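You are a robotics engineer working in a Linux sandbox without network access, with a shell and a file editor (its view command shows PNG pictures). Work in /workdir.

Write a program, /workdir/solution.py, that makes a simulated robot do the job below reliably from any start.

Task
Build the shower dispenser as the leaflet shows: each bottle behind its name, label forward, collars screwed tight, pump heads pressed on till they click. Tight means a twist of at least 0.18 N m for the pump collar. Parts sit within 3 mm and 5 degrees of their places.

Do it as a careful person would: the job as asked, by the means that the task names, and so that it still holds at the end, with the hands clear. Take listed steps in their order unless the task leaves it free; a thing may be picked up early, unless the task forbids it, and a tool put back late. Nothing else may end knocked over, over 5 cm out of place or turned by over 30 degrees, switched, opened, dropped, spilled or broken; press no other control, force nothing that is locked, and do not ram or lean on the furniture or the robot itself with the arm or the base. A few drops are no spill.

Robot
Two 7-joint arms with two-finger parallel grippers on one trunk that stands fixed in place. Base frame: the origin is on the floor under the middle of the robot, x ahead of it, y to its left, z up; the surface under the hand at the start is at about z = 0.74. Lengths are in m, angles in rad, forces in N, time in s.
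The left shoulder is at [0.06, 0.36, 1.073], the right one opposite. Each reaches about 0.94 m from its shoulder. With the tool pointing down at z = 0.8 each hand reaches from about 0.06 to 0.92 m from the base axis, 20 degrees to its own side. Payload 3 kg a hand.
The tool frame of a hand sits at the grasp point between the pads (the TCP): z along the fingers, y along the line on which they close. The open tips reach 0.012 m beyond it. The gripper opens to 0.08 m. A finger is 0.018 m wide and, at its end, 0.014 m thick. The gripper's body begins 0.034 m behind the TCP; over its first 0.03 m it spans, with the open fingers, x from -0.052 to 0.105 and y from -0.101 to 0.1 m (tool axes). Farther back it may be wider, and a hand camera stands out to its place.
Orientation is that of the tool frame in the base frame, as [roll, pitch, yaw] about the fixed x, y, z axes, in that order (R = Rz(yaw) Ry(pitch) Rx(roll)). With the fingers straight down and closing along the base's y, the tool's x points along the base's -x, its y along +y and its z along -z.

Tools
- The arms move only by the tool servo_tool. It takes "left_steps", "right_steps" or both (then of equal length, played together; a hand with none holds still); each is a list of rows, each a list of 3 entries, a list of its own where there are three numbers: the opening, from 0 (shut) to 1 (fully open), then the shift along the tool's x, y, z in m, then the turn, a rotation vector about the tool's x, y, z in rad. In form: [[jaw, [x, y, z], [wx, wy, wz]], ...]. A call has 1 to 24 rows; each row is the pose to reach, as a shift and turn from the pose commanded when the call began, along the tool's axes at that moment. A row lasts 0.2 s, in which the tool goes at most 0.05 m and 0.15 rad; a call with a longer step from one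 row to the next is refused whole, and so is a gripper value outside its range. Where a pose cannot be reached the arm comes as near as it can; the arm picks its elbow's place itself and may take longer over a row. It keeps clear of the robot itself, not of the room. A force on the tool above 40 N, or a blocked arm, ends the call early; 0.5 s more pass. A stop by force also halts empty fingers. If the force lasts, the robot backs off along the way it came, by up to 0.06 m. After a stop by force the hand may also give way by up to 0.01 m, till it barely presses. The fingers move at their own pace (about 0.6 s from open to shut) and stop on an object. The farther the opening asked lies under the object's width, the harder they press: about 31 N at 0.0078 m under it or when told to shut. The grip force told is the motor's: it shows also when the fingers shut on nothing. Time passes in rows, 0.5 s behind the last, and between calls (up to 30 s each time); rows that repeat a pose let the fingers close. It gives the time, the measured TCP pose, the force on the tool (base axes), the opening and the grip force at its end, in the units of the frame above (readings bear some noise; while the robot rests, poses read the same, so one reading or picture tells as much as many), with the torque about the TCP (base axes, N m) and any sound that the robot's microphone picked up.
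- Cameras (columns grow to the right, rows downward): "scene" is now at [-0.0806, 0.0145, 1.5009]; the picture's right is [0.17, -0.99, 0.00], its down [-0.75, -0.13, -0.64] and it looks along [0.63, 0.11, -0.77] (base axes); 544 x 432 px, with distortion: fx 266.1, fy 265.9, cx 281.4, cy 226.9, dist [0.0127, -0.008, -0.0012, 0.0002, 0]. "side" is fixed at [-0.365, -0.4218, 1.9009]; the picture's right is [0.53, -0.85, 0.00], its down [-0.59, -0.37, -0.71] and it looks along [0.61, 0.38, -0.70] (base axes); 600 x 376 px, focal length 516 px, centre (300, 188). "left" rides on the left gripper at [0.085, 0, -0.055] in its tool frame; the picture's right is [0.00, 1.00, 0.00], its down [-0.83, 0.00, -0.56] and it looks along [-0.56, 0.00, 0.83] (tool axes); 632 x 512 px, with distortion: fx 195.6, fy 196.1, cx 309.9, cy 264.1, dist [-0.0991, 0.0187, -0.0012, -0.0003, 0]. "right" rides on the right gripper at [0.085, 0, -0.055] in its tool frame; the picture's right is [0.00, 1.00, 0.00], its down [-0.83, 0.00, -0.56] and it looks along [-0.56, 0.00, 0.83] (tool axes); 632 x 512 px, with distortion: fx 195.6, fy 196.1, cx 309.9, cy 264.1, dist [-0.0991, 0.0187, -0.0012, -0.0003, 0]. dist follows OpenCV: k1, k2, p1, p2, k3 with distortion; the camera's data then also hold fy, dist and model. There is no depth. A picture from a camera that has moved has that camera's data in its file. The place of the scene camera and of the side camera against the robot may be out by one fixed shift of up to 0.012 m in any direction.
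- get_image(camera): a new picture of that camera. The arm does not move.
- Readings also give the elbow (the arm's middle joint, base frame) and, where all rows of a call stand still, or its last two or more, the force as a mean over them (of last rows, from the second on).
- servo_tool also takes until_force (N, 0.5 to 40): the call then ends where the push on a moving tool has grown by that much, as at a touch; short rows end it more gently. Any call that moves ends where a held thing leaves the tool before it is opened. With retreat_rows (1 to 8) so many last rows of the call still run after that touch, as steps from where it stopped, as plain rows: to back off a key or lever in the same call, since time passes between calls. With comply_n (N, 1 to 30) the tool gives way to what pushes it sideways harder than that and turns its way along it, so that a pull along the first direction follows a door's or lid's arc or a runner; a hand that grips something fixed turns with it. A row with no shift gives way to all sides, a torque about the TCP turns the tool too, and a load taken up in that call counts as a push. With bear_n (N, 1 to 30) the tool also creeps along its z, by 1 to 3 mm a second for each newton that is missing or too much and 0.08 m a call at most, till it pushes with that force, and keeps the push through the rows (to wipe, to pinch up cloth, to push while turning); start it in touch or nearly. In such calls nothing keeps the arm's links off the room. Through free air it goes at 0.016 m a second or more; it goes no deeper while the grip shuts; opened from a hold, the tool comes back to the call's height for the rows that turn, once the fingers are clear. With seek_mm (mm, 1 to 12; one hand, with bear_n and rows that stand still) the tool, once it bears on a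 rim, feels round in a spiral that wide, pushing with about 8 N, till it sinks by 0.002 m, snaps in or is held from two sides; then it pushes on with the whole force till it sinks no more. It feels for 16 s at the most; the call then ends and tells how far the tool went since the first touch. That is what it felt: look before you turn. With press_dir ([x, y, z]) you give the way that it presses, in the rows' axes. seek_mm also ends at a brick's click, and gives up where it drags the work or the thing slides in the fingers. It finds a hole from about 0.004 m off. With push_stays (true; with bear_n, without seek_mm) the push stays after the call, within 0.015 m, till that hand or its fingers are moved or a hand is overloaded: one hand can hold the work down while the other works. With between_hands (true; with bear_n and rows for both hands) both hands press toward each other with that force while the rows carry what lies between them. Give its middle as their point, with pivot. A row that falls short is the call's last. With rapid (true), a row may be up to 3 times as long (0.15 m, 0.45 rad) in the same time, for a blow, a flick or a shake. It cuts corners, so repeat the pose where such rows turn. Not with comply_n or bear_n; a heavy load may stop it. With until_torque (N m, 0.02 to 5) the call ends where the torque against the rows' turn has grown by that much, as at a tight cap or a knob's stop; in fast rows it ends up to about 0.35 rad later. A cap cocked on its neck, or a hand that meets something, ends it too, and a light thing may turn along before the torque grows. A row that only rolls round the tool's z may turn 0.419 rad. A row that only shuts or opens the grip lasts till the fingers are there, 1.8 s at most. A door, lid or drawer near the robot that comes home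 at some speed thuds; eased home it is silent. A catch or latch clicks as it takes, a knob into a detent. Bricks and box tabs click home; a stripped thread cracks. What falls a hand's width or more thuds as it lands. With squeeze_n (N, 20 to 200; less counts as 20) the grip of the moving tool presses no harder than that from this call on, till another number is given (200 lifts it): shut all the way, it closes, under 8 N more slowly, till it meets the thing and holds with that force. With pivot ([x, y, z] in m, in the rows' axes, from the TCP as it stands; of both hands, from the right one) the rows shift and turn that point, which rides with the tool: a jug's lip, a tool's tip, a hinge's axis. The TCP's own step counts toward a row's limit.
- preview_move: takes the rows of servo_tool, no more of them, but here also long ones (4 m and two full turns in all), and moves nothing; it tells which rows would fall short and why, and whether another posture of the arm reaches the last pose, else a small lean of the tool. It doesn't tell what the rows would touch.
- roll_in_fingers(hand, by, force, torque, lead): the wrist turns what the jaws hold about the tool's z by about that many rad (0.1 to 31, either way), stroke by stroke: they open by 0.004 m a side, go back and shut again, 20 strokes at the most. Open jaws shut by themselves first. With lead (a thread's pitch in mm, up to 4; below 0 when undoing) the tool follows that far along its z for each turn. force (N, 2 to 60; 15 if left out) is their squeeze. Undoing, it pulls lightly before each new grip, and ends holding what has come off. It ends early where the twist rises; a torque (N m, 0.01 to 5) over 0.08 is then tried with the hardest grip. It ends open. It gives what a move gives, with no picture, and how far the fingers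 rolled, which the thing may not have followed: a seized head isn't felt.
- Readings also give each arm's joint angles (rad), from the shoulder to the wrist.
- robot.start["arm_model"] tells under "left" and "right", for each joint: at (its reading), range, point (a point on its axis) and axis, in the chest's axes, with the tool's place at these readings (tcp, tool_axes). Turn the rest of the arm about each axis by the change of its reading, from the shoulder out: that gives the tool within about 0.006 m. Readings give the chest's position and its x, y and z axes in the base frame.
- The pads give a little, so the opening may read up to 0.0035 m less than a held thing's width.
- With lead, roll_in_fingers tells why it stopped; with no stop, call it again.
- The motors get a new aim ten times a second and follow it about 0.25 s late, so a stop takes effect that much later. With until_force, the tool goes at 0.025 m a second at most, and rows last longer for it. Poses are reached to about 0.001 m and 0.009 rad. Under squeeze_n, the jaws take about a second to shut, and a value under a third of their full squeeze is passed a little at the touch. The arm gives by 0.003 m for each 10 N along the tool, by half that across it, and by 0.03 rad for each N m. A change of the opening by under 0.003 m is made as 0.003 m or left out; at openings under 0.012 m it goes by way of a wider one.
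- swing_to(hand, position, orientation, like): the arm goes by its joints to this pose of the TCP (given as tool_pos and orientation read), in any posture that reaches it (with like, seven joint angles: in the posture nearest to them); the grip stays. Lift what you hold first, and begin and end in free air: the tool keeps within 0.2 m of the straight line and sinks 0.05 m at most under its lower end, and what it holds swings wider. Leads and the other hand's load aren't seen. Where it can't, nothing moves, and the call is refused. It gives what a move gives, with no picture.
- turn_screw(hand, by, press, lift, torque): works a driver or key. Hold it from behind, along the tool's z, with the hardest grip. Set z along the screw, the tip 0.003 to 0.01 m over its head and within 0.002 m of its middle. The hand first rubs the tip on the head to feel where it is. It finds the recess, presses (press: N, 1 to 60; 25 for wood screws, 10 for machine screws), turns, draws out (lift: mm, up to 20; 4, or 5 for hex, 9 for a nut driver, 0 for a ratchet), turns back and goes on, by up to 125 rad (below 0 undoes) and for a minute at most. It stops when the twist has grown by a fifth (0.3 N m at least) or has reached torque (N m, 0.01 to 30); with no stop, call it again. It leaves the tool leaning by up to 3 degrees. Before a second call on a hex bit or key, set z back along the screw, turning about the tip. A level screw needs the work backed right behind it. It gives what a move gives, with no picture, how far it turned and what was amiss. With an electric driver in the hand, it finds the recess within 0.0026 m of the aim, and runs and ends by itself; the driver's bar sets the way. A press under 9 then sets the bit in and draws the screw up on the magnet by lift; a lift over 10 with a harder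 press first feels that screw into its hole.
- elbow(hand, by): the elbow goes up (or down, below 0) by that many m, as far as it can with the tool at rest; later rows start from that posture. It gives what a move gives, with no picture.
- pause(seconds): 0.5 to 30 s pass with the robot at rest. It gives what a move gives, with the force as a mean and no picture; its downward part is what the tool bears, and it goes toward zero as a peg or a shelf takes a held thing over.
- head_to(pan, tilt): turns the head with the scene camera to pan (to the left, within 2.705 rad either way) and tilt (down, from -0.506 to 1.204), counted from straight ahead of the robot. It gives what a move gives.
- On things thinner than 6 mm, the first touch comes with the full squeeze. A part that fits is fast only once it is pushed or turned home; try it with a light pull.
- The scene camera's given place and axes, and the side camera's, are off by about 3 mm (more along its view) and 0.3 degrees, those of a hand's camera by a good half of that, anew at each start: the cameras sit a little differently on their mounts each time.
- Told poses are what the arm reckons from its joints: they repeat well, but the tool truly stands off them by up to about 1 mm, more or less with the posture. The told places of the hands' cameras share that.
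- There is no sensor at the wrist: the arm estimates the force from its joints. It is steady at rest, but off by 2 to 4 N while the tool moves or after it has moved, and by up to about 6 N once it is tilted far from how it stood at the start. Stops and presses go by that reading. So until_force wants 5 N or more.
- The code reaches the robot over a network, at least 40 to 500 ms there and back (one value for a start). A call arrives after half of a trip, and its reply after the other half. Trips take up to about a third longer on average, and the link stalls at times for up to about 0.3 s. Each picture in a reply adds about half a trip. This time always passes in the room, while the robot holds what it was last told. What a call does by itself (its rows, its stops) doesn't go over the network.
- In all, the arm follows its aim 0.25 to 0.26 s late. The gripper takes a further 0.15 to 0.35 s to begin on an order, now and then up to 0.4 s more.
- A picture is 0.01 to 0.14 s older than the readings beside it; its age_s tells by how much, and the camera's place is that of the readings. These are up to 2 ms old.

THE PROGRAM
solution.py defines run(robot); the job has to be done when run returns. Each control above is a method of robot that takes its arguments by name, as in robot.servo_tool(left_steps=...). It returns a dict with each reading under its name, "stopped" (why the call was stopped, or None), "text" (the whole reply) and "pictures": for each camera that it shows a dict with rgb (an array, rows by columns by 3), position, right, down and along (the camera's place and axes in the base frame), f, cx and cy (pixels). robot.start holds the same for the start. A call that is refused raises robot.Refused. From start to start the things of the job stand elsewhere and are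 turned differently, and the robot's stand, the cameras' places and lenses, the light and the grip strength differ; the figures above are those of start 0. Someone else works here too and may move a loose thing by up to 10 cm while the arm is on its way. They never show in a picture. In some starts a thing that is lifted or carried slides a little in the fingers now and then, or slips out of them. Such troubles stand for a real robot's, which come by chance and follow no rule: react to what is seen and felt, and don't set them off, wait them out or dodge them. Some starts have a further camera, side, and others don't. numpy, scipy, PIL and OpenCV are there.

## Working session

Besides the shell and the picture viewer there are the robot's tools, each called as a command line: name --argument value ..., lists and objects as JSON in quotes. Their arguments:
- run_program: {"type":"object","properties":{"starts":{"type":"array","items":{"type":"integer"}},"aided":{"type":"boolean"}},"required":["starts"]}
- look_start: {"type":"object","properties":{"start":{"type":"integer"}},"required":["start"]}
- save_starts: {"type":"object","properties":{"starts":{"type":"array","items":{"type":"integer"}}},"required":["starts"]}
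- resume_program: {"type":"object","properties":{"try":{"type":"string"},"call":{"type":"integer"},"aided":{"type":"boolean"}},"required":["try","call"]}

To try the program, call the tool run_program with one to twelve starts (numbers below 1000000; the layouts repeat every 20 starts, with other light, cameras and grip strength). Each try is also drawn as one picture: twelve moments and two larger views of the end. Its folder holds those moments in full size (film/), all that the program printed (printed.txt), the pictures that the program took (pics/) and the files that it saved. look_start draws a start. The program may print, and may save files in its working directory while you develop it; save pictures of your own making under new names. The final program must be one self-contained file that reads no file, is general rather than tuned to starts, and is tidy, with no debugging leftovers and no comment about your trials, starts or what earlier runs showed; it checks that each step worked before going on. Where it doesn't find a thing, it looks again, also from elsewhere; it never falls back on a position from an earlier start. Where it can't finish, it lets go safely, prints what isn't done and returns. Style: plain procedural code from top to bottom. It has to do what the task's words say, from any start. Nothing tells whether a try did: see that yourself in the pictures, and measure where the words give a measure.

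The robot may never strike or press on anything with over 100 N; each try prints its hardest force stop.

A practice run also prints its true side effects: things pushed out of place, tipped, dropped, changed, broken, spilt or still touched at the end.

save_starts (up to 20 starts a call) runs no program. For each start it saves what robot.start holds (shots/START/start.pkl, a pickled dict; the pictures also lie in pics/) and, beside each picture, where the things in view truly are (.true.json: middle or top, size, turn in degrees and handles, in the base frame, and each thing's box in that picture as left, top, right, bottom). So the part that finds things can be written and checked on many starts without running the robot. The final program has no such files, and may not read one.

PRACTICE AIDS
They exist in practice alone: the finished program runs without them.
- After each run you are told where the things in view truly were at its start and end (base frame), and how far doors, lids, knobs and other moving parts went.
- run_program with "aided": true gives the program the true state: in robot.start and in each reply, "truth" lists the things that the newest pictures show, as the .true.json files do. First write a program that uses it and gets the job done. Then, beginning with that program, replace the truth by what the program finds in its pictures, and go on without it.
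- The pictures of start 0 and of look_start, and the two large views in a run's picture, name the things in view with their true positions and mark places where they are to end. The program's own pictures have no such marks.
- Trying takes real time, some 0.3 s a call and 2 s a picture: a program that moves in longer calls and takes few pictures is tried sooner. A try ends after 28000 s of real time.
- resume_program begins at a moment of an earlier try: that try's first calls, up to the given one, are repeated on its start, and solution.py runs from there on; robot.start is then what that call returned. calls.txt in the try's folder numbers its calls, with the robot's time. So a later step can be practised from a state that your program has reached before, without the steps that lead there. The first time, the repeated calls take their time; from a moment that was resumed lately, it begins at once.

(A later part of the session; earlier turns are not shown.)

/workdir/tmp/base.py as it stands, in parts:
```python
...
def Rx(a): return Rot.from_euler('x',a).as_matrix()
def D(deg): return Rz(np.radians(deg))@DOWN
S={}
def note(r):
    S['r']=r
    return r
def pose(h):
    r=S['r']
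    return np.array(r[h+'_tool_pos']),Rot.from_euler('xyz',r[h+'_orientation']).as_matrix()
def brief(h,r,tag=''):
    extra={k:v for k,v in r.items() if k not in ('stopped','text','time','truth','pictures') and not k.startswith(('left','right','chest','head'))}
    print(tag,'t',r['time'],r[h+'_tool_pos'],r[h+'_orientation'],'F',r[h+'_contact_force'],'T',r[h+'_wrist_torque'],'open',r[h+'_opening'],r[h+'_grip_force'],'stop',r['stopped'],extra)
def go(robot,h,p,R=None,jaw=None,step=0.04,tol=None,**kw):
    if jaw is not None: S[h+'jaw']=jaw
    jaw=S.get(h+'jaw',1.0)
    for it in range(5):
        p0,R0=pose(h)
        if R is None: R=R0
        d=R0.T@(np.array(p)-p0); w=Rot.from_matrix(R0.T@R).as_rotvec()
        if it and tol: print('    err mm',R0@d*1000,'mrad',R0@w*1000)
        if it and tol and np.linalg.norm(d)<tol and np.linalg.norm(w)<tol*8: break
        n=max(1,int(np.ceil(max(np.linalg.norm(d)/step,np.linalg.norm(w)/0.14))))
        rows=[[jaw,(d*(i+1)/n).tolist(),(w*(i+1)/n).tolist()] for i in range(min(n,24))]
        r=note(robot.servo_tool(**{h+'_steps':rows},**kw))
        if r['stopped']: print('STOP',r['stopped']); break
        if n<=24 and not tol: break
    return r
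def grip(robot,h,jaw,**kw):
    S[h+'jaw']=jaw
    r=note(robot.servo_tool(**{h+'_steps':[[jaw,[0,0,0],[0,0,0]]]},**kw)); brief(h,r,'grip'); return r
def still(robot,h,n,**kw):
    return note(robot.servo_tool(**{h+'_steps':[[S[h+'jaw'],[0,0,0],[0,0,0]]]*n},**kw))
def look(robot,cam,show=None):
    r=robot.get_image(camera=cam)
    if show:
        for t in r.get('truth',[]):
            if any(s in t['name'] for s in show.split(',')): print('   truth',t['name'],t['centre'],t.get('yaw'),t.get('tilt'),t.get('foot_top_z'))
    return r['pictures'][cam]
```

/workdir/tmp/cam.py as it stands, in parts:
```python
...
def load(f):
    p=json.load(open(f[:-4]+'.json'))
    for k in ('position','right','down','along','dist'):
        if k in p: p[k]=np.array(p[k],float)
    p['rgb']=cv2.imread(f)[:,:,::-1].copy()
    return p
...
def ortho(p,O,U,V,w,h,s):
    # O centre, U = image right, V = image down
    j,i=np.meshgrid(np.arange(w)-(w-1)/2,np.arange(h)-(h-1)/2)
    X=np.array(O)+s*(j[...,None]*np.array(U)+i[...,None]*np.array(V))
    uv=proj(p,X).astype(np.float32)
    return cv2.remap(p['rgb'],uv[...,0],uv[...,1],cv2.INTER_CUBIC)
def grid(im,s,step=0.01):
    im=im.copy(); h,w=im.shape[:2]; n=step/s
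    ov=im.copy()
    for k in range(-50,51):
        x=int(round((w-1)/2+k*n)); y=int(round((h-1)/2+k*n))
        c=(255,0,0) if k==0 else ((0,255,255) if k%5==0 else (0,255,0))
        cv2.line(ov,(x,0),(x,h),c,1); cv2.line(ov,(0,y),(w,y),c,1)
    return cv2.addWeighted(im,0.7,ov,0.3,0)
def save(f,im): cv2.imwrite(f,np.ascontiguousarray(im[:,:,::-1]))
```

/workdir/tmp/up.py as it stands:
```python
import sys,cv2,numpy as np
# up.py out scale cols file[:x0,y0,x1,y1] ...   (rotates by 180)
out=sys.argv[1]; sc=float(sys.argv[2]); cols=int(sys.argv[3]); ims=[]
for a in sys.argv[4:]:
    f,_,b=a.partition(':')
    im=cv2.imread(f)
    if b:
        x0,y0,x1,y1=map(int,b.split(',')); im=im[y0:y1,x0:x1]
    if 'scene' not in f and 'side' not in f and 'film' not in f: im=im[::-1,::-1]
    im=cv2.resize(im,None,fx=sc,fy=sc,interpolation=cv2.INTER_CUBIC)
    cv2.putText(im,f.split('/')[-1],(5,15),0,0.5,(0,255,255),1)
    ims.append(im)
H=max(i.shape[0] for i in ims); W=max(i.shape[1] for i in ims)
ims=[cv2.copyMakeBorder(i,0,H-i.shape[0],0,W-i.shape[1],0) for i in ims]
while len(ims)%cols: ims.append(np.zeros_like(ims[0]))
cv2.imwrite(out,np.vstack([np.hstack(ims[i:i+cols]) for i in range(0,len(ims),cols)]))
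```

```bash
cd /workdir; cut -c1-220 runs/004_start0/printed.txt | head -90; ls runs/004_start0/pics/*.png
```

```text
    err mm [-0.4  0.1  0.3] mrad [-5.116  -3.4254 -3.7119]
    err mm [ 0.7 -0.8  0.4] mrad [0.1295 3.5903 2.2971]
    err mm [0.2 1.  0.5] mrad [0.1295 3.5903 2.2971]
    err mm [-1.1 -0.5 -0.7] mrad [ 1.7971 -5.6611  2.3027]
grip t 11.7 [0.6017, 0.3882, 0.8606] [-3.138, 0.0, -1.599] F [-0.6, 1.1, -1.0] T [-0.12, 0.04, -0.06] open 0.026 31.2 stop None {}
lift t 13.2 [0.6014, 0.3872, 1.0104] [3.14, 0.0, -1.608] F [-1.3, -0.1, -1.5] T [0.16, 0.03, 0.15] open 0.026 30.7 stop None {}
   truth square shower gel bottle [0.601, 0.387, 0.96] 87.0 0 [0.902, 1.018]
    err mm [ 0.  -0.   0.3] mrad [4.0162 5.581  5.7851]
    err mm [ 0.3 -0.1 -0.6] mrad [-3.9861 -6.601  -4.2168]
    err mm [-0.3  0.   0.3] mrad [4.0134 5.583  4.7851]
    err mm [-0.1  0.   0.6] mrad [-6.0025  1.583  -3.1989]
above t 23.6 [0.5604, 0.0322, 0.8954] [-3.136, 0.005, 1.574] F [-0.4, 0.3, -3.1] T [0.2, -0.16, 0.01] open 0.026 31.3 stop None {}
   truth square shower gel bottle [0.56, 0.033, 0.845] -90.0 0 [0.787, 0.903]
STOP stopped in row 2 (left hand): the force on the tool changed by as much as was asked; the commanded pose now lies on the row's line, as far along as the tool got
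down t 26.1 [0.5598, 0.0312, 0.8675] [-3.141, -0.003, 1.567] F [-0.4, -0.7, -1.3] T [0.28, -0.21, -0.07] open 0.026 30.7 stop stopped in row 2 (left hand): the force on the tool changed by as much as was asked; the comma
   truth square shower gel bottle [0.56, 0.032, 0.817] -91.0 0 [0.759, 0.875]
grip t 27.7 [0.5597, 0.0323, 0.8676] [-3.141, -0.003, 1.567] F [-0.5, -1.5, -2.8] T [0.32, -0.26, 0.02] open 0.04 0.0 stop None {}
   truth square shower gel bottle [0.56, 0.032, 0.817] -91.0 0 [0.759, 0.875]
    err mm [-0.   0.1  1. ] mrad [ 2.0007 -0.5904 -2.2031]
    err mm [ 0.1  0.4 -0.5] mrad [ 1.9982  1.5949 -2.2053]
    err mm [ 0.4 -0.7 -0.5] mrad [ 1.9982  1.5949 -2.2053]
    err mm [-0.9  0.1  0.7] mrad [-7.0002  0.4031 -1.2022]
grip t 38.4 [0.6196, 0.2798, 0.8614] [3.14, 0.002, 1.564] F [-1.7, -0.9, 0.8] T [0.26, -0.1, 0.0] open 0.026 31.8 stop None {}
lift t 39.8 [0.6196, 0.2804, 1.0105] [-3.14, 0.002, 1.573] F [-0.2, 0.5, -2.2] T [0.18, -0.08, 0.03] open 0.026 31.1 stop None {}
   truth square conditioner bottle [0.62, 0.281, 0.959] -89.0 0 [0.901, 1.017]
    err mm [-0.6  0.4 -0.8] mrad [ 2.      0.4075 -0.2041]
    err mm [-0.3 -0.3  0.9] mrad [ 1.9996  0.4095 -2.2041]
    err mm [-0.3  0.6 -0.2] mrad [-7.0062 -1.5654  7.7907]
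    err mm [ 0.9 -0.4 -0. ] mrad [ 1.9998  0.4085 -1.2041]
above t 46.7 [0.5602, 0.0997, 0.8955] [-3.14, 0.002, 1.572] F [-0.7, -0.6, 0.0] T [0.11, 0.0, -0.08] open 0.026 30.2 stop None {}
   truth square conditioner bottle [0.56, 0.1, 0.844] -90.0 0 [0.786, 0.902]
STOP stopped in row 2 (left hand): the force on the tool changed by as much as was asked; the commanded pose now lies on the row's line, as far along as the tool got
down t 49.2 [0.5604, 0.0999, 0.8682] [-3.14, 0.002, 1.572] F [-0.9, -2.4, -1.4] T [0.39, -0.07, -0.01] open 0.026 30.5 stop stopped in row 2 (left hand): the force on the tool changed by as much as was asked; the command
   truth square conditioner bottle [0.561, 0.1, 0.817] -90.0 0 [0.759, 0.875]
grip t 50.8 [0.5604, 0.0999, 0.8682] [-3.142, 0.002, 1.572] F [-0.6, -2.4, -1.4] T [0.39, -0.08, -0.01] open 0.04 0.1 stop None {}
   truth square conditioner bottle [0.561, 0.1, 0.817] -90.0 0 [0.759, 0.875]
    err mm [ 0.1  0.2 -0.7] mrad [-2.5987 -3.1865  3.2598]
    err mm [0.1 0.  0.4] mrad [-2.5987 -3.1865  3.2598]
    err mm [-0.1  0.1  0.3] mrad [ 4.0821  5.9833 -5.7465]
    err mm [-0.3  0.1  0.4] mrad [-2.9492 -5.1556  3.2578]
grip t 61.8 [0.5343, 0.3389, 0.8618] [3.138, 0.002, 1.398] F [-0.2, -1.5, -0.7] T [0.15, 0.02, 0.1] open 0.026 30.7 stop None {}
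lift t 63.4 [0.5329, 0.339, 1.0098] [3.138, 0.002, 1.398] F [0.5, -1.6, -2.3] T [0.12, 0.13, -0.09] open 0.026 30.6 stop None {}
   truth square shampoo bottle [0.533, 0.339, 0.958] -101.0 0 [0.9, 1.016]
    err mm [0.4 0.9 0.2] mrad [ 0.0018 -1.5927 -2.2037]
    err mm [ 0.5 -0.3 -0.6] mrad [ 0.0018 -1.5927 -2.2037]
    err mm [-0.4 -0.4  0.7] mrad [ 0.0018 -1.5927 -2.2037]
    err mm [ 0.4  0.7 -0. ] mrad [-2.0022  3.5914 -1.2001]
above t 71.7 [0.5603, 0.1683, 0.8949] [-3.14, 0.0, 1.564] F [0.7, 0.8, -0.3] T [0.07, 0.01, 0.01] open 0.026 30.9 stop None {}
   truth square shampoo bottle [0.56, 0.169, 0.843] -91.0 0 [0.785, 0.901]
STOP stopped in row 1 (left hand): the force on the tool changed by as much as was asked; the commanded pose now lies on the row's line, as far along as the tool got
down t 74.1 [0.5603, 0.1683, 0.8688] [3.14, 0.0, 1.573] F [1.6, 0.9, 1.2] T [-0.05, 0.14, 0.03] open 0.026 31.0 stop stopped in row 1 (left hand): the force on the tool changed by as much as was asked; the commanded pose
   truth square shampoo bottle [0.56, 0.168, 0.817] -90.0 0 [0.759, 0.875]
grip t 75.4 [0.5604, 0.1683, 0.8688] [3.14, 0.0, 1.573] F [1.6, 0.8, 1.2] T [-0.08, 0.17, 0.02] open 0.04 0.0 stop None {}
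   truth square shampoo bottle [0.56, 0.168, 0.817] -90.0 0 [0.759, 0.875]
    err mm [-0.3 -0.2  0.3] mrad [-0.0106 -5.5926  3.7963]
    err mm [ 0.3  0.7 -0.4] mrad [-2.0058  3.5894 -3.2001]
    err mm [ 0.2  0.7 -0.5] mrad [-2.0058  3.5894 -3.2001]
    err mm [-0.3 -0.7  0.4] mrad [ 8.9914 -3.6142  4.8125]
grip t 86.8 [0.4199, 0.1003, 0.7667] [3.138, -0.002, 1.576] F [3.2, -2.0, -2.3] T [0.27, 0.37, 0.1] open 0.0398 31.4 stop None {}
lift t 88.3 [0.4207, 0.0999, 0.8996] [-3.14, 0.002, 1.566] F [-1.0, -1.0, -2.3] T [0.18, -0.29, -0.1] open 0.0398 31.3 stop None {}
    err mm [ 0.2 -0.5 -0.5] mrad [ 0.0009 -0.5927 -3.2037]
    err mm [0.5 0.2 0.3] mrad [-0.0026  1.5927 -3.2037]
    err mm [-0.6  0.1 -0.3] mrad [0.0038 1.5927 4.7963]
    err mm [0.5 0.2 0.2] mrad [0.0038 1.5927 4.7963]
above t 93.2 [0.5606, 0.0998, 0.8954] [-3.133, 0.002, 1.574] F [0.0, -0.5, -3.1] T [0.19, -0.04, 0.06] open 0.0398 30.8 stop None {}
   truth locking bar [0.561, 0.1, 0.893] -90.0 1 [0.888, 0.897]
STOP stopped in row 2 (left hand): the force on the tool changed by as much as was asked; the commanded pose now lies on the row's line, as far along as the tool got
down t 96.0 [0.5606, 0.1001, 0.8605] [3.14, 0.0, 1.574] F [0.9, -1.2, -0.8] T [0.33, 0.04, 0.14] open 0.0398 31.1 stop stopped in row 2 (left hand): the force on the tool changed by as much as was asked; the commanded po
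time: 96.0
left_tool_pos: [0.5606, 0.1001, 0.8605]
left_orientation: [3.14, 0.0, 1.574]
left_contact_force: [0.9, -1.2, -0.8]
left_wrist_torque: [0.33, 0.04, 0.14]
left_opening: 0.0398
left_grip_force: 31.1
left_joint angles: [0.12, 0.394, 0.353, 2.168, -0.234, 0.614, -0.927]
left_elbow: [0.248, 0.3092, 1.3351]
right_tool_pos: [0.5011, -0.2794, 1.0503]
right_orientation: [3.142, 0.0, -3.142]
right_contact_force: [-0.8, -0.3, 2.4]
right_wrist_torque: [0.05, -0.21, -0.07]
right_opening: 0.08
right_grip_force: 0.0
right_joint angles: [0.164, -0.272, 0.016, 2.426, 0.005, 0.988, 0.176]
right_elbow: [0.0539, -0.3601, 1.4001]
left joints allow a turn about the tool's z of: [3.142, -3.84]
chest position: [0.0002, -0.0001, 1.0729]
chest axes: [[1.0, 0.0, 0.0], [0.0, 1.0, 0.0], [0.0, 0.0, 1.0]]
head pan, tilt: [0.173, 0.873]
stopped in row 2 (left hand): the force on the tool changed by as much as was asked; the commanded pose now lies on the row's line, as far along as the tool got
runs/004_start0/pics/000_left.png
runs/004_start0/pics/000_right.png
runs/004_start0/pics/000_scene.png
runs/004_start0/pics/000_side.png
runs/004_start0/pics/003_left.png
runs/004_start0/pics/011_left.png
runs/004_start0/pics/014_left.png
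runs/004_start0/pics/022_left.png
runs/004_start0/pics/025_left.png
runs/004_start0/pics/028_left.png
runs/004_start0/pics/030_left.png
runs/004_start0/pics/038_left.png
runs/004_start0/pics/041_left.png
runs/004_start0/pics/049_left.png
runs/004_start0/pics/052_left.png
runs/004_start0/pics/055_left.png
runs/004_start0/pics/058_left.png
runs/004_start0/pics/065_left.png
runs/004_start0/pics/069_left.png
runs/004_start0/pics/077_left.png
runs/004_start0/pics/080_left.png
runs/004_start0/pics/083_left.png
runs/004_start0/pics/085_left.png
runs/004_start0/pics/092_left.png
runs/004_start0/pics/102_left.png
runs/004_start0/pics/104_left.png
runs/004_start0/pics/108_left.png
runs/004_start0/pics/110_left.png
```

```bash
cd /workdir; P=runs/004_start0/pics; python3 tmp/up.py tmp/b.png 1.05 3 $(for n in 003 011 014 022 030 049 077 085 092 102 108 110; do echo $P/${n}_left.png:0,0,632,420; done)
```

```text
(no output)
```

View /workdir/tmp/b.png

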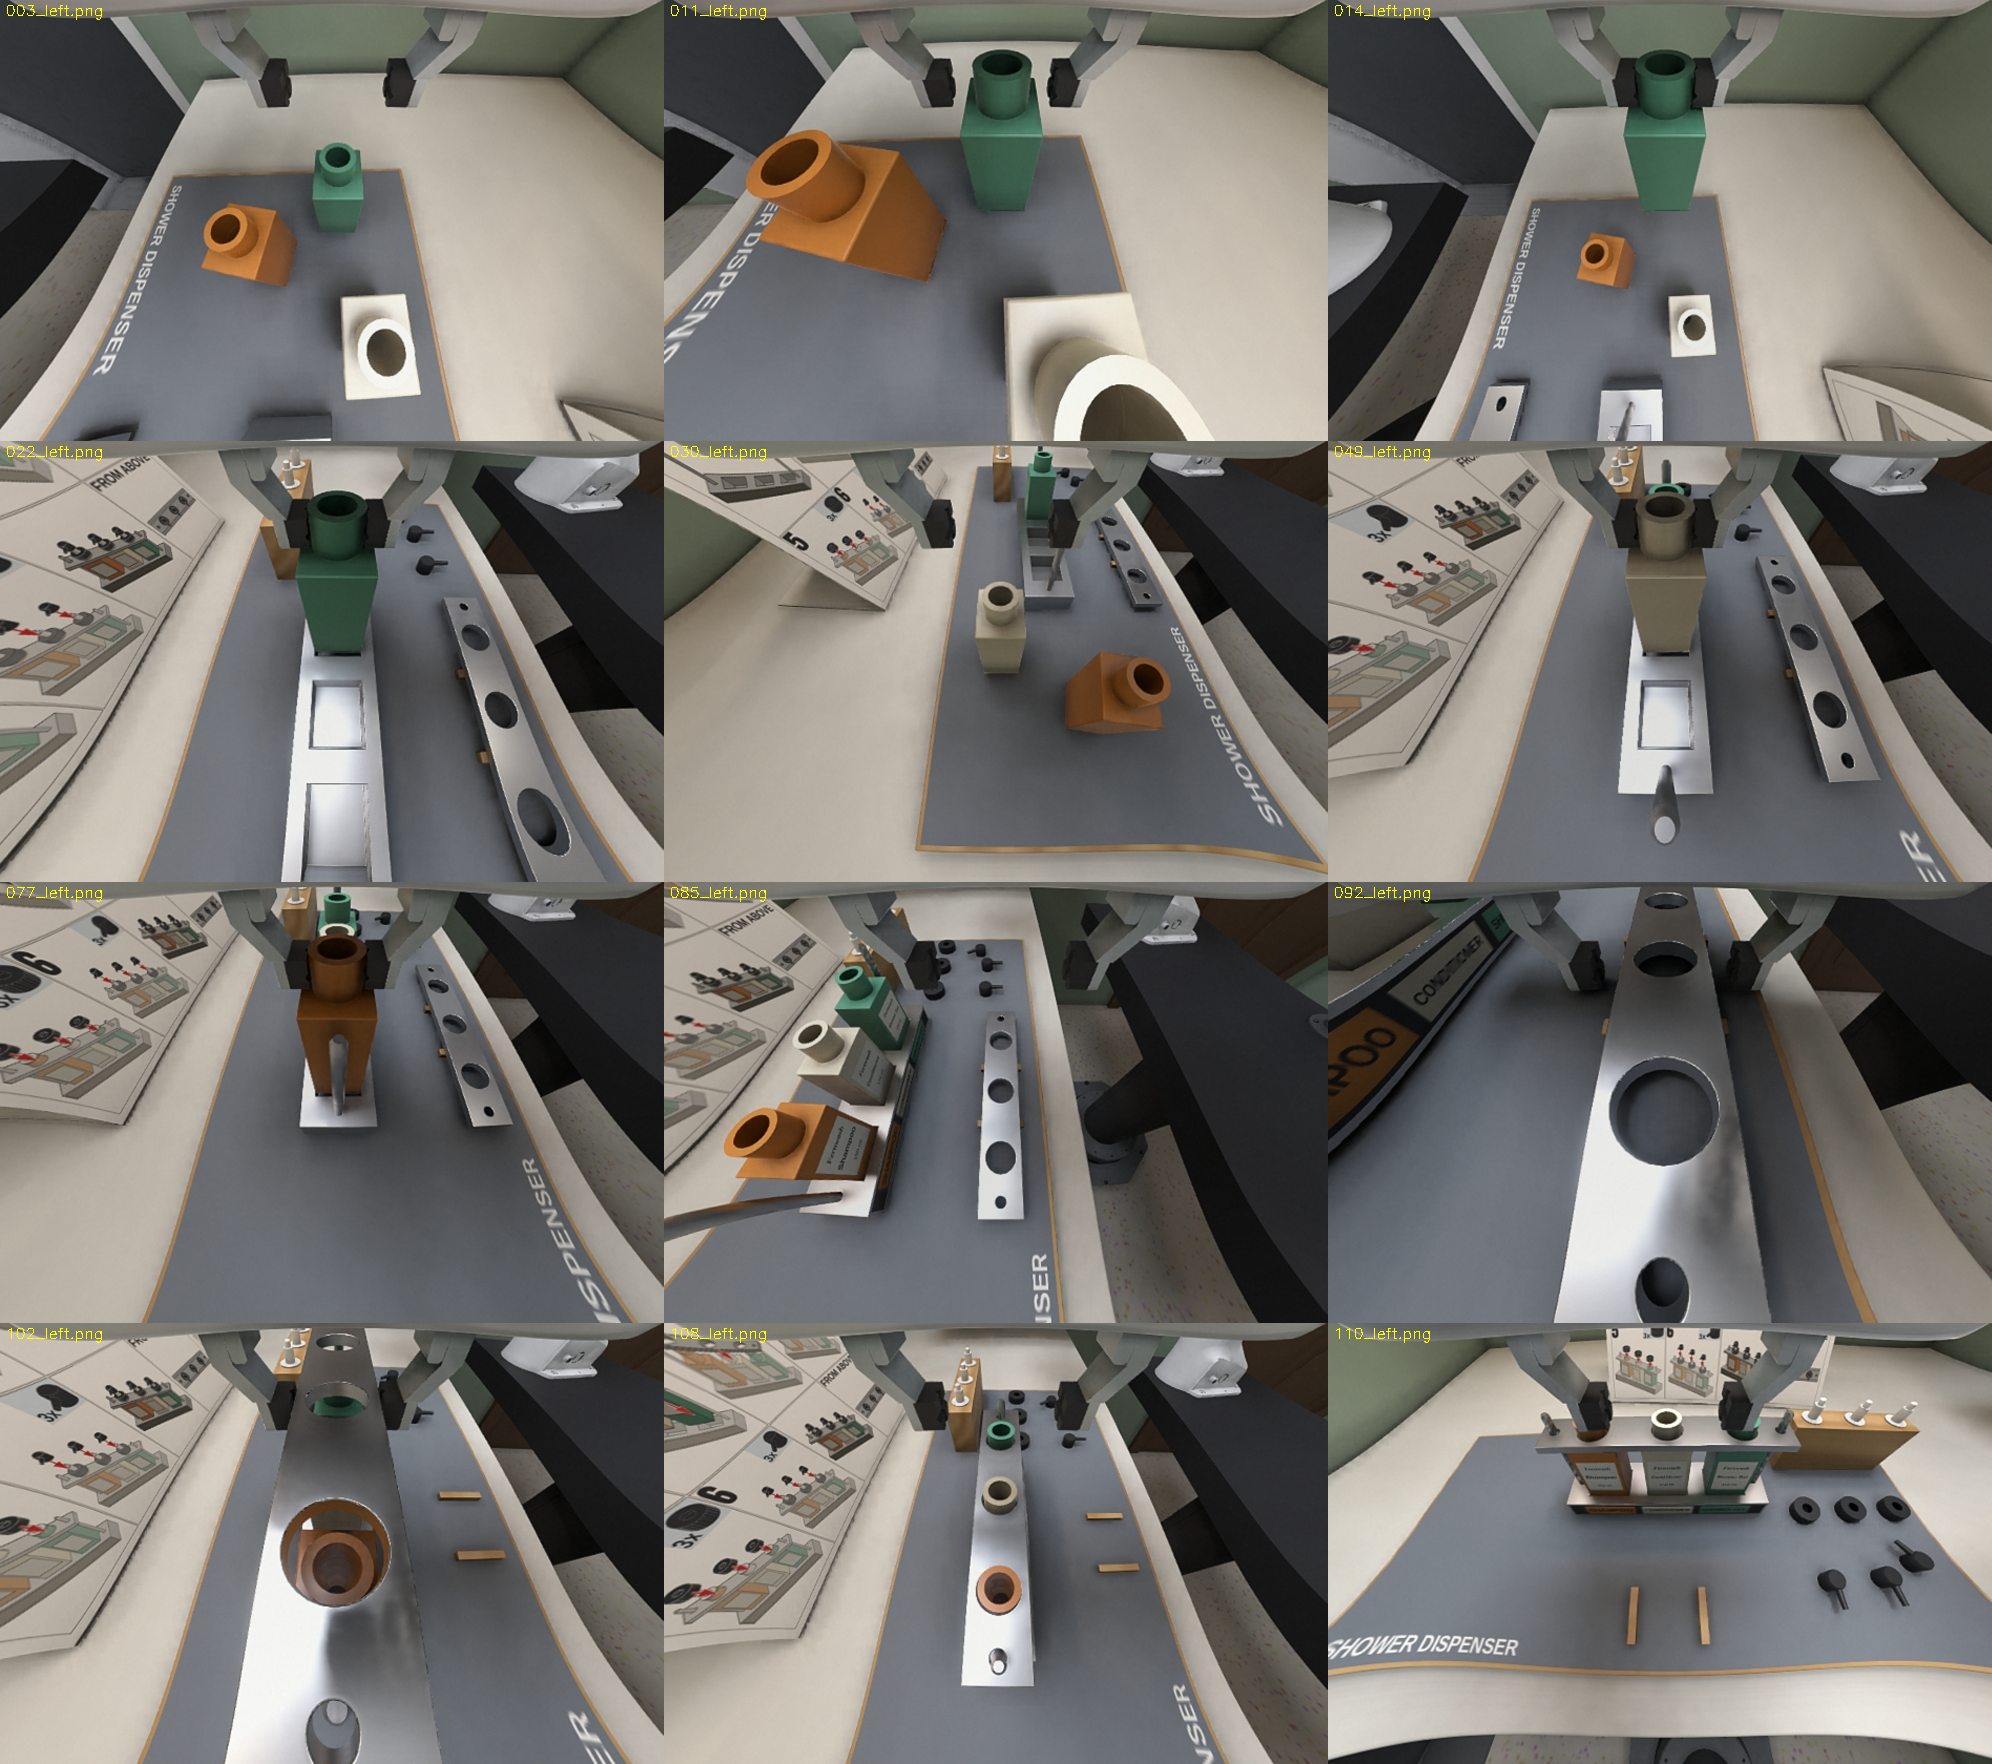

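```bash
cd /workdir; python3 - <<'E'
s=open('tmp/base.py').read()
a=s.index('def go('); b=s.index('def grip(')
s=s[:a]+'''def go(robot,h,p,R=None,jaw=None,step=0.04,tol=None,**kw):
    if jaw is not None: S[h+'jaw']=jaw
    jaw=S.get(h+'jaw',1.0)
    while True:
        p0,R0=S.get(h+'cmd') or pose(h)
        if R is None: R=R0
        d=R0.T@(np.array(p)-p0); w=Rot.from_matrix(R0.T@R).as_rotvec()
        n=max(1,int(np.ceil(max(np.linalg.norm(d)/step,np.linalg.norm(w)/0.14))))
        rows=[[jaw,(d*(i+1)/n).tolist(),(w*(i+1)/n).tolist()] for i in range(min(n,24))]
        r=note(robot.servo_tool(**{h+'_steps':rows},**kw))
        f=min(n,24)/n
        if r['stopped']:
            print('STOP',r['stopped'][:90]); f=(R0.T@(pose(h)[0]-p0))@d/(d@d)
        S[h+'cmd']=(p0+R0@d*f,R0@Rot.from_rotvec(w*f).as_matrix())
        if n<=24 or r['stopped']: break
    if tol:
        p0,R0=pose(h); print('    err mm',(p0-p)*1000,'mrad',Rot.from_matrix(R0@R.T).as_rotvec()*1000)
    return r
'''+s[b:]
s=s.replace("'stop',r['stopped'],extra)","extra)")
open('tmp/base.py','w').write(s)
E
cat tmp/base.py > solution.py; cat >> solution.py <<'E'
def run(robot):
    note(robot.start)
    C=np.array([0.56,0.10,0])
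    h='right'
    for y,sl in [(-0.08,1),(-0.14,0),(-0.20,-1)]:
        go(robot,h,[0.62,y,0.92],D(90),jaw=0.5,tol=1)
        look(robot,h)
        go(robot,h,[0.62,y,0.847],D(90),tol=0.0003,step=0.02)
        grip(robot,h,0)
        r=go(robot,h,[0.62,y,0.985],D(90),step=0.02); brief(h,r,'lift')
        look(robot,h,'dispenser pump')
        t=C+[0,sl*0.068,0]
        r=go(robot,h,[t[0],t[1],0.985],D(90),tol=1); brief(h,r,'above')
        r=go(robot,h,[t[0],t[1],0.915],D(90),until_force=8); brief(h,r,'down'); 
        look(robot,h,'dispenser pump')
        r=go(robot,h,[t[0],t[1],0.88],D(90),until_force=8); brief(h,r,'down'); 
        grip(robot,h,0.5)
        go(robot,h,[t[0],t[1],0.95],D(90))
        look(robot,h,'dispenser pump')
    y=-0.075
    go(robot,h,[0.53,y,0.92],D(90),jaw=0.7,tol=1)
    go(robot,h,[0.53,y,0.766],D(90),tol=0.0003,step=0.02)
    grip(robot,h,0)
    r=go(robot,h,[0.53,y,0.93],D(90)); brief(h,r,'lift')
    look(robot,h,'collar')
    t=C+[0,0.068,0]
    r=go(robot,h,[t[0],t[1],0.925],D(90),tol=1); brief(h,r,'above')
    look(robot,h,'collar')
    r=go(robot,h,[t[0],t[1],0.87],D(90),until_force=8); brief(h,r,'down'); 
    look(robot,h,'collar')
E
tail -3 runs/004_start0/calls.txt
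```

```text
92 102.3 s servo_tool
93 102.5 s get_image
94 104.4 s servo_tool
```

resume_program --try "004_start0" --call 94 --aided true

```text
start 0: the program ran to its end; ended at 176 s after 48 calls; force stops 1, the hardest at 88 N; side effects: sd pump0 is still touched; picture: runs/005_start0/film.png
truly, at the start (base frame, m): locking bar middle [0.42, 0.1, 0.764], turned -90.0 degrees; square shampoo bottle middle [0.534, 0.339, 0.81], turned -100.0 degrees; dispenser pump middle [0.62, -0.08, 0.808], turned -90.0 degrees; square conditioner bottle middle [0.62, 0.28, 0.81], turned -90.0 degrees; dispenser pump middle [0.62, -0.14, 0.808], turned -90.0 degrees; square shower gel bottle middle [0.602, 0.388, 0.81], turned 88.0 degrees; dispenser pump middle [0.62, -0.2, 0.808], turned -90.0 degrees; pump collar middle [0.53, -0.075, 0.759], turned -90.0 degrees; pump head middle [0.436, -0.075, 0.761], turned -90.0 degrees; pump collar middle [0.53, -0.141, 0.759], turned -90.0 degrees; pump head middle [0.436, -0.141, 0.761], turned -90.0 degrees; pump collar middle [0.53, -0.207, 0.759], turned -90.0 degrees; pump head middle [0.467, -0.184, 0.761], turned 123.0 degrees; letter flap of flat 7 middle [0.662, -0.496, 1.04], turned to -0.0 degrees (shut 0.0, open 80.0); letter box door of flat 7 middle [0.662, -0.496, 1.007], turned to 0.0 degrees (shut 0.0, open 88.0); letter box lock of flat 7 middle [0.562, -0.51, 0.99], turned to 0.0 degrees (shut 0.0, open 90.0)
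truly, at the end (base frame, m): locking bar middle [0.56, 0.099, 0.858], turned -90.0 degrees; square shampoo bottle middle [0.56, 0.169, 0.817], turned -90.0 degrees; dispenser pump middle [0.559, 0.169, 0.851], turned -90.0 degrees; square conditioner bottle middle [0.56, 0.1, 0.817], turned -90.0 degrees; dispenser pump middle [0.559, 0.1, 0.851], turned -90.0 degrees; square shower gel bottle middle [0.56, 0.032, 0.817], turned -91.0 degrees; dispenser pump middle [0.559, 0.031, 0.851], turned -90.0 degrees; pump collar middle [0.53, -0.075, 0.759], turned -90.0 degrees; pump head middle [0.436, -0.075, 0.761], turned -90.0 degrees; pump collar middle [0.53, -0.141, 0.759], turned -90.0 degrees; pump head middle [0.436, -0.141, 0.761], turned -90.0 degrees; pump collar middle [0.53, -0.207, 0.759], turned -90.0 degrees; pump head middle [0.467, -0.184, 0.761], turned 123.0 degrees; dispenser caddy middle [0.56, 0.1, 0.817], turned -90.0 degrees; grey work board middle [0.53, 0.1, 0.786], turned -90.0 degrees; shower dispenser leaflet middle [0.871, -0.001, 0.873], turned -93.0 degrees
truly, parts that move: letter flap of flat 7 turns from 0 (shut) to 80 (open) degrees: -0 at the start, -0 to -0 on the way, -0 at the end; letter box door of flat 7 turns from 0 (shut) to 88 (open) degrees: 0 at the start, 0 to 0 on the way, 0 at the end; letter box lock of flat 7 turns from 0 (shut) to 90 (open) degrees: 0 at the start, 0 to 0 on the way, 0 at the end; letter flap of flat 8 turns from 0 (shut) to 80 (open) degrees: -0 at the start, -0 to -0 on the way, -0 at the end; letter box door of flat 8 turns from 0 (shut) to 88 (open) degrees: 0 at the start, 0 to 0 on the way, 0 at the end
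.0 0 [0.824, 0.928]
STOP stopped in row 1 (right hand): the force on the tool changed by as much as was asked; the 
down t 160.2 [0.5592, 0.0312, 0.8899] [-3.14, 0.0, -1.571] F [-1.0, -0.9, -1.0] T [0.12, -0.23, -0.12] open 0.011 30.5 {'stopped in row 1 (right hand)': "the force on the tool changed by as much as was asked; the commanded pose now lies on the row's line, as far along as the tool got"}
grip t 161.5 [0.5592, 0.0312, 0.8899] [-3.14, 0.0, -1.571] F [-1.2, -1.1, -1.1] T [0.12, -0.21, -0.12] open 0.04 0.0 {}
   truth dispenser pump [0.559, 0.169, 0.851] -90.0 0 [0.799, 0.903]
   truth dispenser pump [0.559, 0.1, 0.851] -90.0 0 [0.799, 0.903]
   truth dispenser pump [0.559, 0.031, 0.851] -90.0 0 [0.799, 0.903]
    err mm [-0.5  0.6  0.1] mrad [-0.0002 -1.5927 -0.2037]
STOP stopped in row 8 (right hand): the force on the tool passed its limit at 88 N (the reading
    err mm [-0.9  1.3 31.6] mrad [-0.0004 -3.5927 -0.2037]
grip t 169.5 [0.5295, -0.0751, 0.7978] [-3.138, 0.0, -1.571] F [-0.7, -0.8, 0.7] T [0.04, -0.1, -0.07] open 0.0 22.4 {'stops so far': '1, the hardest at 88 N'}
lift t 171.1 [0.5286, -0.0744, 0.9306] [-3.138, 0.0, -1.571] F [1.3, -1.7, -0.4] T [0.25, 0.16, -0.12] open 0.0 22.2 {'stops so far': '1, the hardest at 88 N'}
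   truth pump collar [0.53, -0.075, 0.759] -90.0 0 [0.752, 0.766]
   truth pump collar [0.53, -0.141, 0.759] -90.0 0 [0.752, 0.766]
   truth pump collar [0.53, -0.207, 0.759] -90.0 0 [0.752, 0.766]
    err mm [-1.2 -0.3 -0.7] mrad [-2.0002 -1.5924 -0.2021]
above t 173.5 [0.5588, 0.1677, 0.9243] [-3.14, -0.002, -1.571] F [-1.8, -1.1, 0.1] T [0.18, -0.19, 0.08] open 0.0 21.5 {'stops so far': '1, the hardest at 88 N'}
   truth pump collar [0.53, -0.075, 0.759] -90.0 0 [0.752, 0.766]
   truth pump collar [0.53, -0.141, 0.759] -90.0 0 [0.752, 0.766]
   truth pump collar [0.53, -0.207, 0.759] -90.0 0 [0.752, 0.766]
STOP stopped in row 1 (right hand): the force on the tool changed by as much as was asked; the 
down t 175.4 [0.5591, 0.1687, 0.9155] [-3.138, 0.0, -1.571] F [-0.2, -1.6, 0.5] T [0.07, -0.15, -0.18] open 0.0 21.8 {'stops so far': '1, the hardest at 88 N', 'stopped in row 1 (right hand)': "the force on the tool changed by as much as was asked; the commanded pose now lies on the row's line, as far along as the tool got"}
   truth pump collar [0.53, -0.075, 0.759] -90.0 0 [0.752, 0.766]
   truth pump collar [0.53, -0.141, 0.759] -90.0 0 [0.752, 0.766]
   truth pump collar [0.53, -0.207, 0.759] -90.0 0 [0.752, 0.766]
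```

```bash
cd /workdir; cat tmp/base.py > solution.py; cat >> solution.py <<'E'
def run(robot):
    note(robot.start)
    go(robot,'left',[0.50,0.30,1.05],D(-90))
    go(robot,'right',[0.50,-0.10,0.98],D(0),jaw=1)
    go(robot,'left',[0.50,0.17,1.02],Rx(-0.9)@D(-90))
    look(robot,'left'); brief('right',S['r'])
    for ps in (90,-90,180):
        go(robot,'right',[0.50,-0.10,0.98],D(0))
        go(robot,'right',[0.50,-0.10,0.98],D(ps/2))
        go(robot,'right',[0.50,-0.10,0.98],D(ps))
        look(robot,'left'); brief('right',S['r'])
    go(robot,'right',[0.50,-0.10,0.98],D(90),jaw=0.3)
    look(robot,'left'); brief('right',S['r'])
    go(robot,'right',[0.50,-0.10,1.10],D(90))
    go(robot,'right',[0.50,-0.05,1.10],Rx(0.7)@D(90))
    look(robot,'left'); brief('right',S['r'])
    look(robot,'scene')
E
```

```text
(no output)
```

run_program --starts '[0]'

```text
start 0: the program ran to its end; ended at 39 s after 22 calls; force stops 0; side effects: none; picture: runs/006_start0/film.png
truly, at the start (base frame, m): locking bar middle [0.42, 0.1, 0.764], turned -90.0 degrees; square shampoo bottle middle [0.534, 0.339, 0.81], turned -100.0 degrees; dispenser pump middle [0.62, -0.08, 0.808], turned -90.0 degrees; square conditioner bottle middle [0.62, 0.28, 0.81], turned -90.0 degrees; dispenser pump middle [0.62, -0.14, 0.808], turned -90.0 degrees; square shower gel bottle middle [0.602, 0.388, 0.81], turned 88.0 degrees; dispenser pump middle [0.62, -0.2, 0.808], turned -90.0 degrees; pump collar middle [0.53, -0.075, 0.759], turned -90.0 degrees; pump head middle [0.436, -0.075, 0.761], turned -90.0 degrees; pump collar middle [0.53, -0.141, 0.759], turned -90.0 degrees; pump head middle [0.436, -0.141, 0.761], turned -90.0 degrees; pump collar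 middle [0.53, -0.207, 0.759], turned -90.0 degrees; pump head middle [0.467, -0.184, 0.761], turned 123.0 degrees; letter flap of flat 7 middle [0.662, -0.496, 1.04], turned to -0.0 degrees (shut 0.0, open 80.0); letter box door of flat 7 middle [0.662, -0.496, 1.007], turned to 0.0 degrees (shut 0.0, open 88.0); letter box lock of flat 7 middle [0.562, -0.51, 0.99], turned to 0.0 degrees (shut 0.0, open 90.0)
truly, at the end (base frame, m): locking bar middle [0.42, 0.1, 0.764], turned -90.0 degrees; square shampoo bottle middle [0.534, 0.339, 0.81], turned -100.0 degrees; dispenser pump middle [0.62, -0.08, 0.808], turned -90.0 degrees; square conditioner bottle middle [0.62, 0.28, 0.81], turned -90.0 degrees; dispenser pump middle [0.62, -0.14, 0.808], turned -90.0 degrees; square shower gel bottle middle [0.602, 0.388, 0.81], turned 88.0 degrees; dispenser pump middle [0.62, -0.2, 0.808], turned -90.0 degrees; pump collar middle [0.53, -0.075, 0.759], turned -90.0 degrees; pump head middle [0.436, -0.075, 0.761], turned -90.0 degrees; pump collar middle [0.53, -0.141, 0.759], turned -90.0 degrees; pump head middle [0.436, -0.141, 0.761], turned -90.0 degrees; pump collar middle [0.53, -0.207, 0.759], turned -90.0 degrees; pump head middle [0.467, -0.184, 0.761], turned 123.0 degrees; dispenser caddy middle [0.56, 0.1, 0.817], turned -90.0 degrees; grey work board middle [0.53, 0.1, 0.786], turned -90.0 degrees; letter box door of flat 6 middle [0.392, -0.496, 1.132], turned to 0.0 degrees (shut 0.0, open 88.0)
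truly, parts that move: letter flap of flat 7 turns from 0 (shut) to 80 (open) degrees: -0 at the start, -0 to -0 on the way, -0 at the end; letter box door of flat 7 turns from 0 (shut) to 88 (open) degrees: 0 at the start, 0 to 0 on the way, 0 at the end; letter box lock of flat 7 turns from 0 (shut) to 90 (open) degrees: 0 at the start, 0 to 0 on the way, 0 at the end; letter box door of flat 6 turns from 0 (shut) to 88 (open) degrees: 0 at the start, 0 to 0 on the way, 0 at the end
 t 6.6 [0.5, -0.0998, 0.98] [3.142, 0.0, -3.142] F [-0.1, 1.9, 0.7] T [-0.31, 0.05, -0.03] open 0.08 0.0 {}
 t 11.6 [0.4997, -0.0997, 0.98] [3.14, -0.002, -1.569] F [-1.1, -0.4, -0.8] T [-0.04, -0.21, -0.17] open 0.08 0.1 {}
 t 21.2 [0.5003, -0.1, 0.9804] [3.14, -0.002, 1.573] F [-0.4, -1.5, 0.6] T [0.21, -0.01, -0.1] open 0.08 0.0 {}
 t 30.7 [0.4998, -0.0999, 0.9802] [3.14, -0.002, 0.005] F [-1.3, -0.7, -0.6] T [0.09, -0.16, 0.01] open 0.08 0.0 {}
 t 34.0 [0.5, -0.1001, 0.9799] [-3.14, 0.0, -1.576] F [-0.6, -3.0, 1.0] T [0.28, -0.11, -0.1] open 0.024 0.0 {}
STOP stopped in row 5 (right hand): the arm was blocked; the commanded pose is now the measured
 t 38.2 [0.5008, -0.0639, 1.1] [-3.14, 0.496, -1.571] F [-0.9, 0.5, 0.5] T [-0.06, 0.0, -0.16] open 0.024 0.1 {'the right forearm leant on something, up to 22 N': '', 'stops so far': 1, 'stopped in row 5 (right hand)': 'the arm was blocked; the commanded pose is now the measured one'}
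```

```bash
cd /workdir; ls runs/006_start0/pics/*.png; cat > tmp/o1.py <<'E'
import sys,glob; sys.path.insert(0,'tmp')
from cam import *
fs=sorted(glob.glob('runs/006_start0/pics/*left.png'))[1:]
s=0.0005
ims=[grid(ortho(load(f),[0.5,-0.1,1.03],[-1,0,0],[0,0,-1],600,500,s)[:, ::-1],s) for f in fs[:5]]
ims.append(cv2.resize(load(fs[5])['rgb'][::-1,::-1],(600,500)))
save('tmp/a.png',np.vstack([np.hstack(ims[:3]),np.hstack(ims[3:])]))
E
python3 tmp/o1.py
```

```text
runs/006_start0/pics/000_left.png
runs/006_start0/pics/000_right.png
runs/006_start0/pics/000_scene.png
runs/006_start0/pics/000_side.png
runs/006_start0/pics/005_left.png
runs/006_start0/pics/009_left.png
runs/006_start0/pics/015_left.png
runs/006_start0/pics/021_left.png
runs/006_start0/pics/023_left.png
runs/006_start0/pics/027_left.png
runs/006_start0/pics/028_scene.png
```

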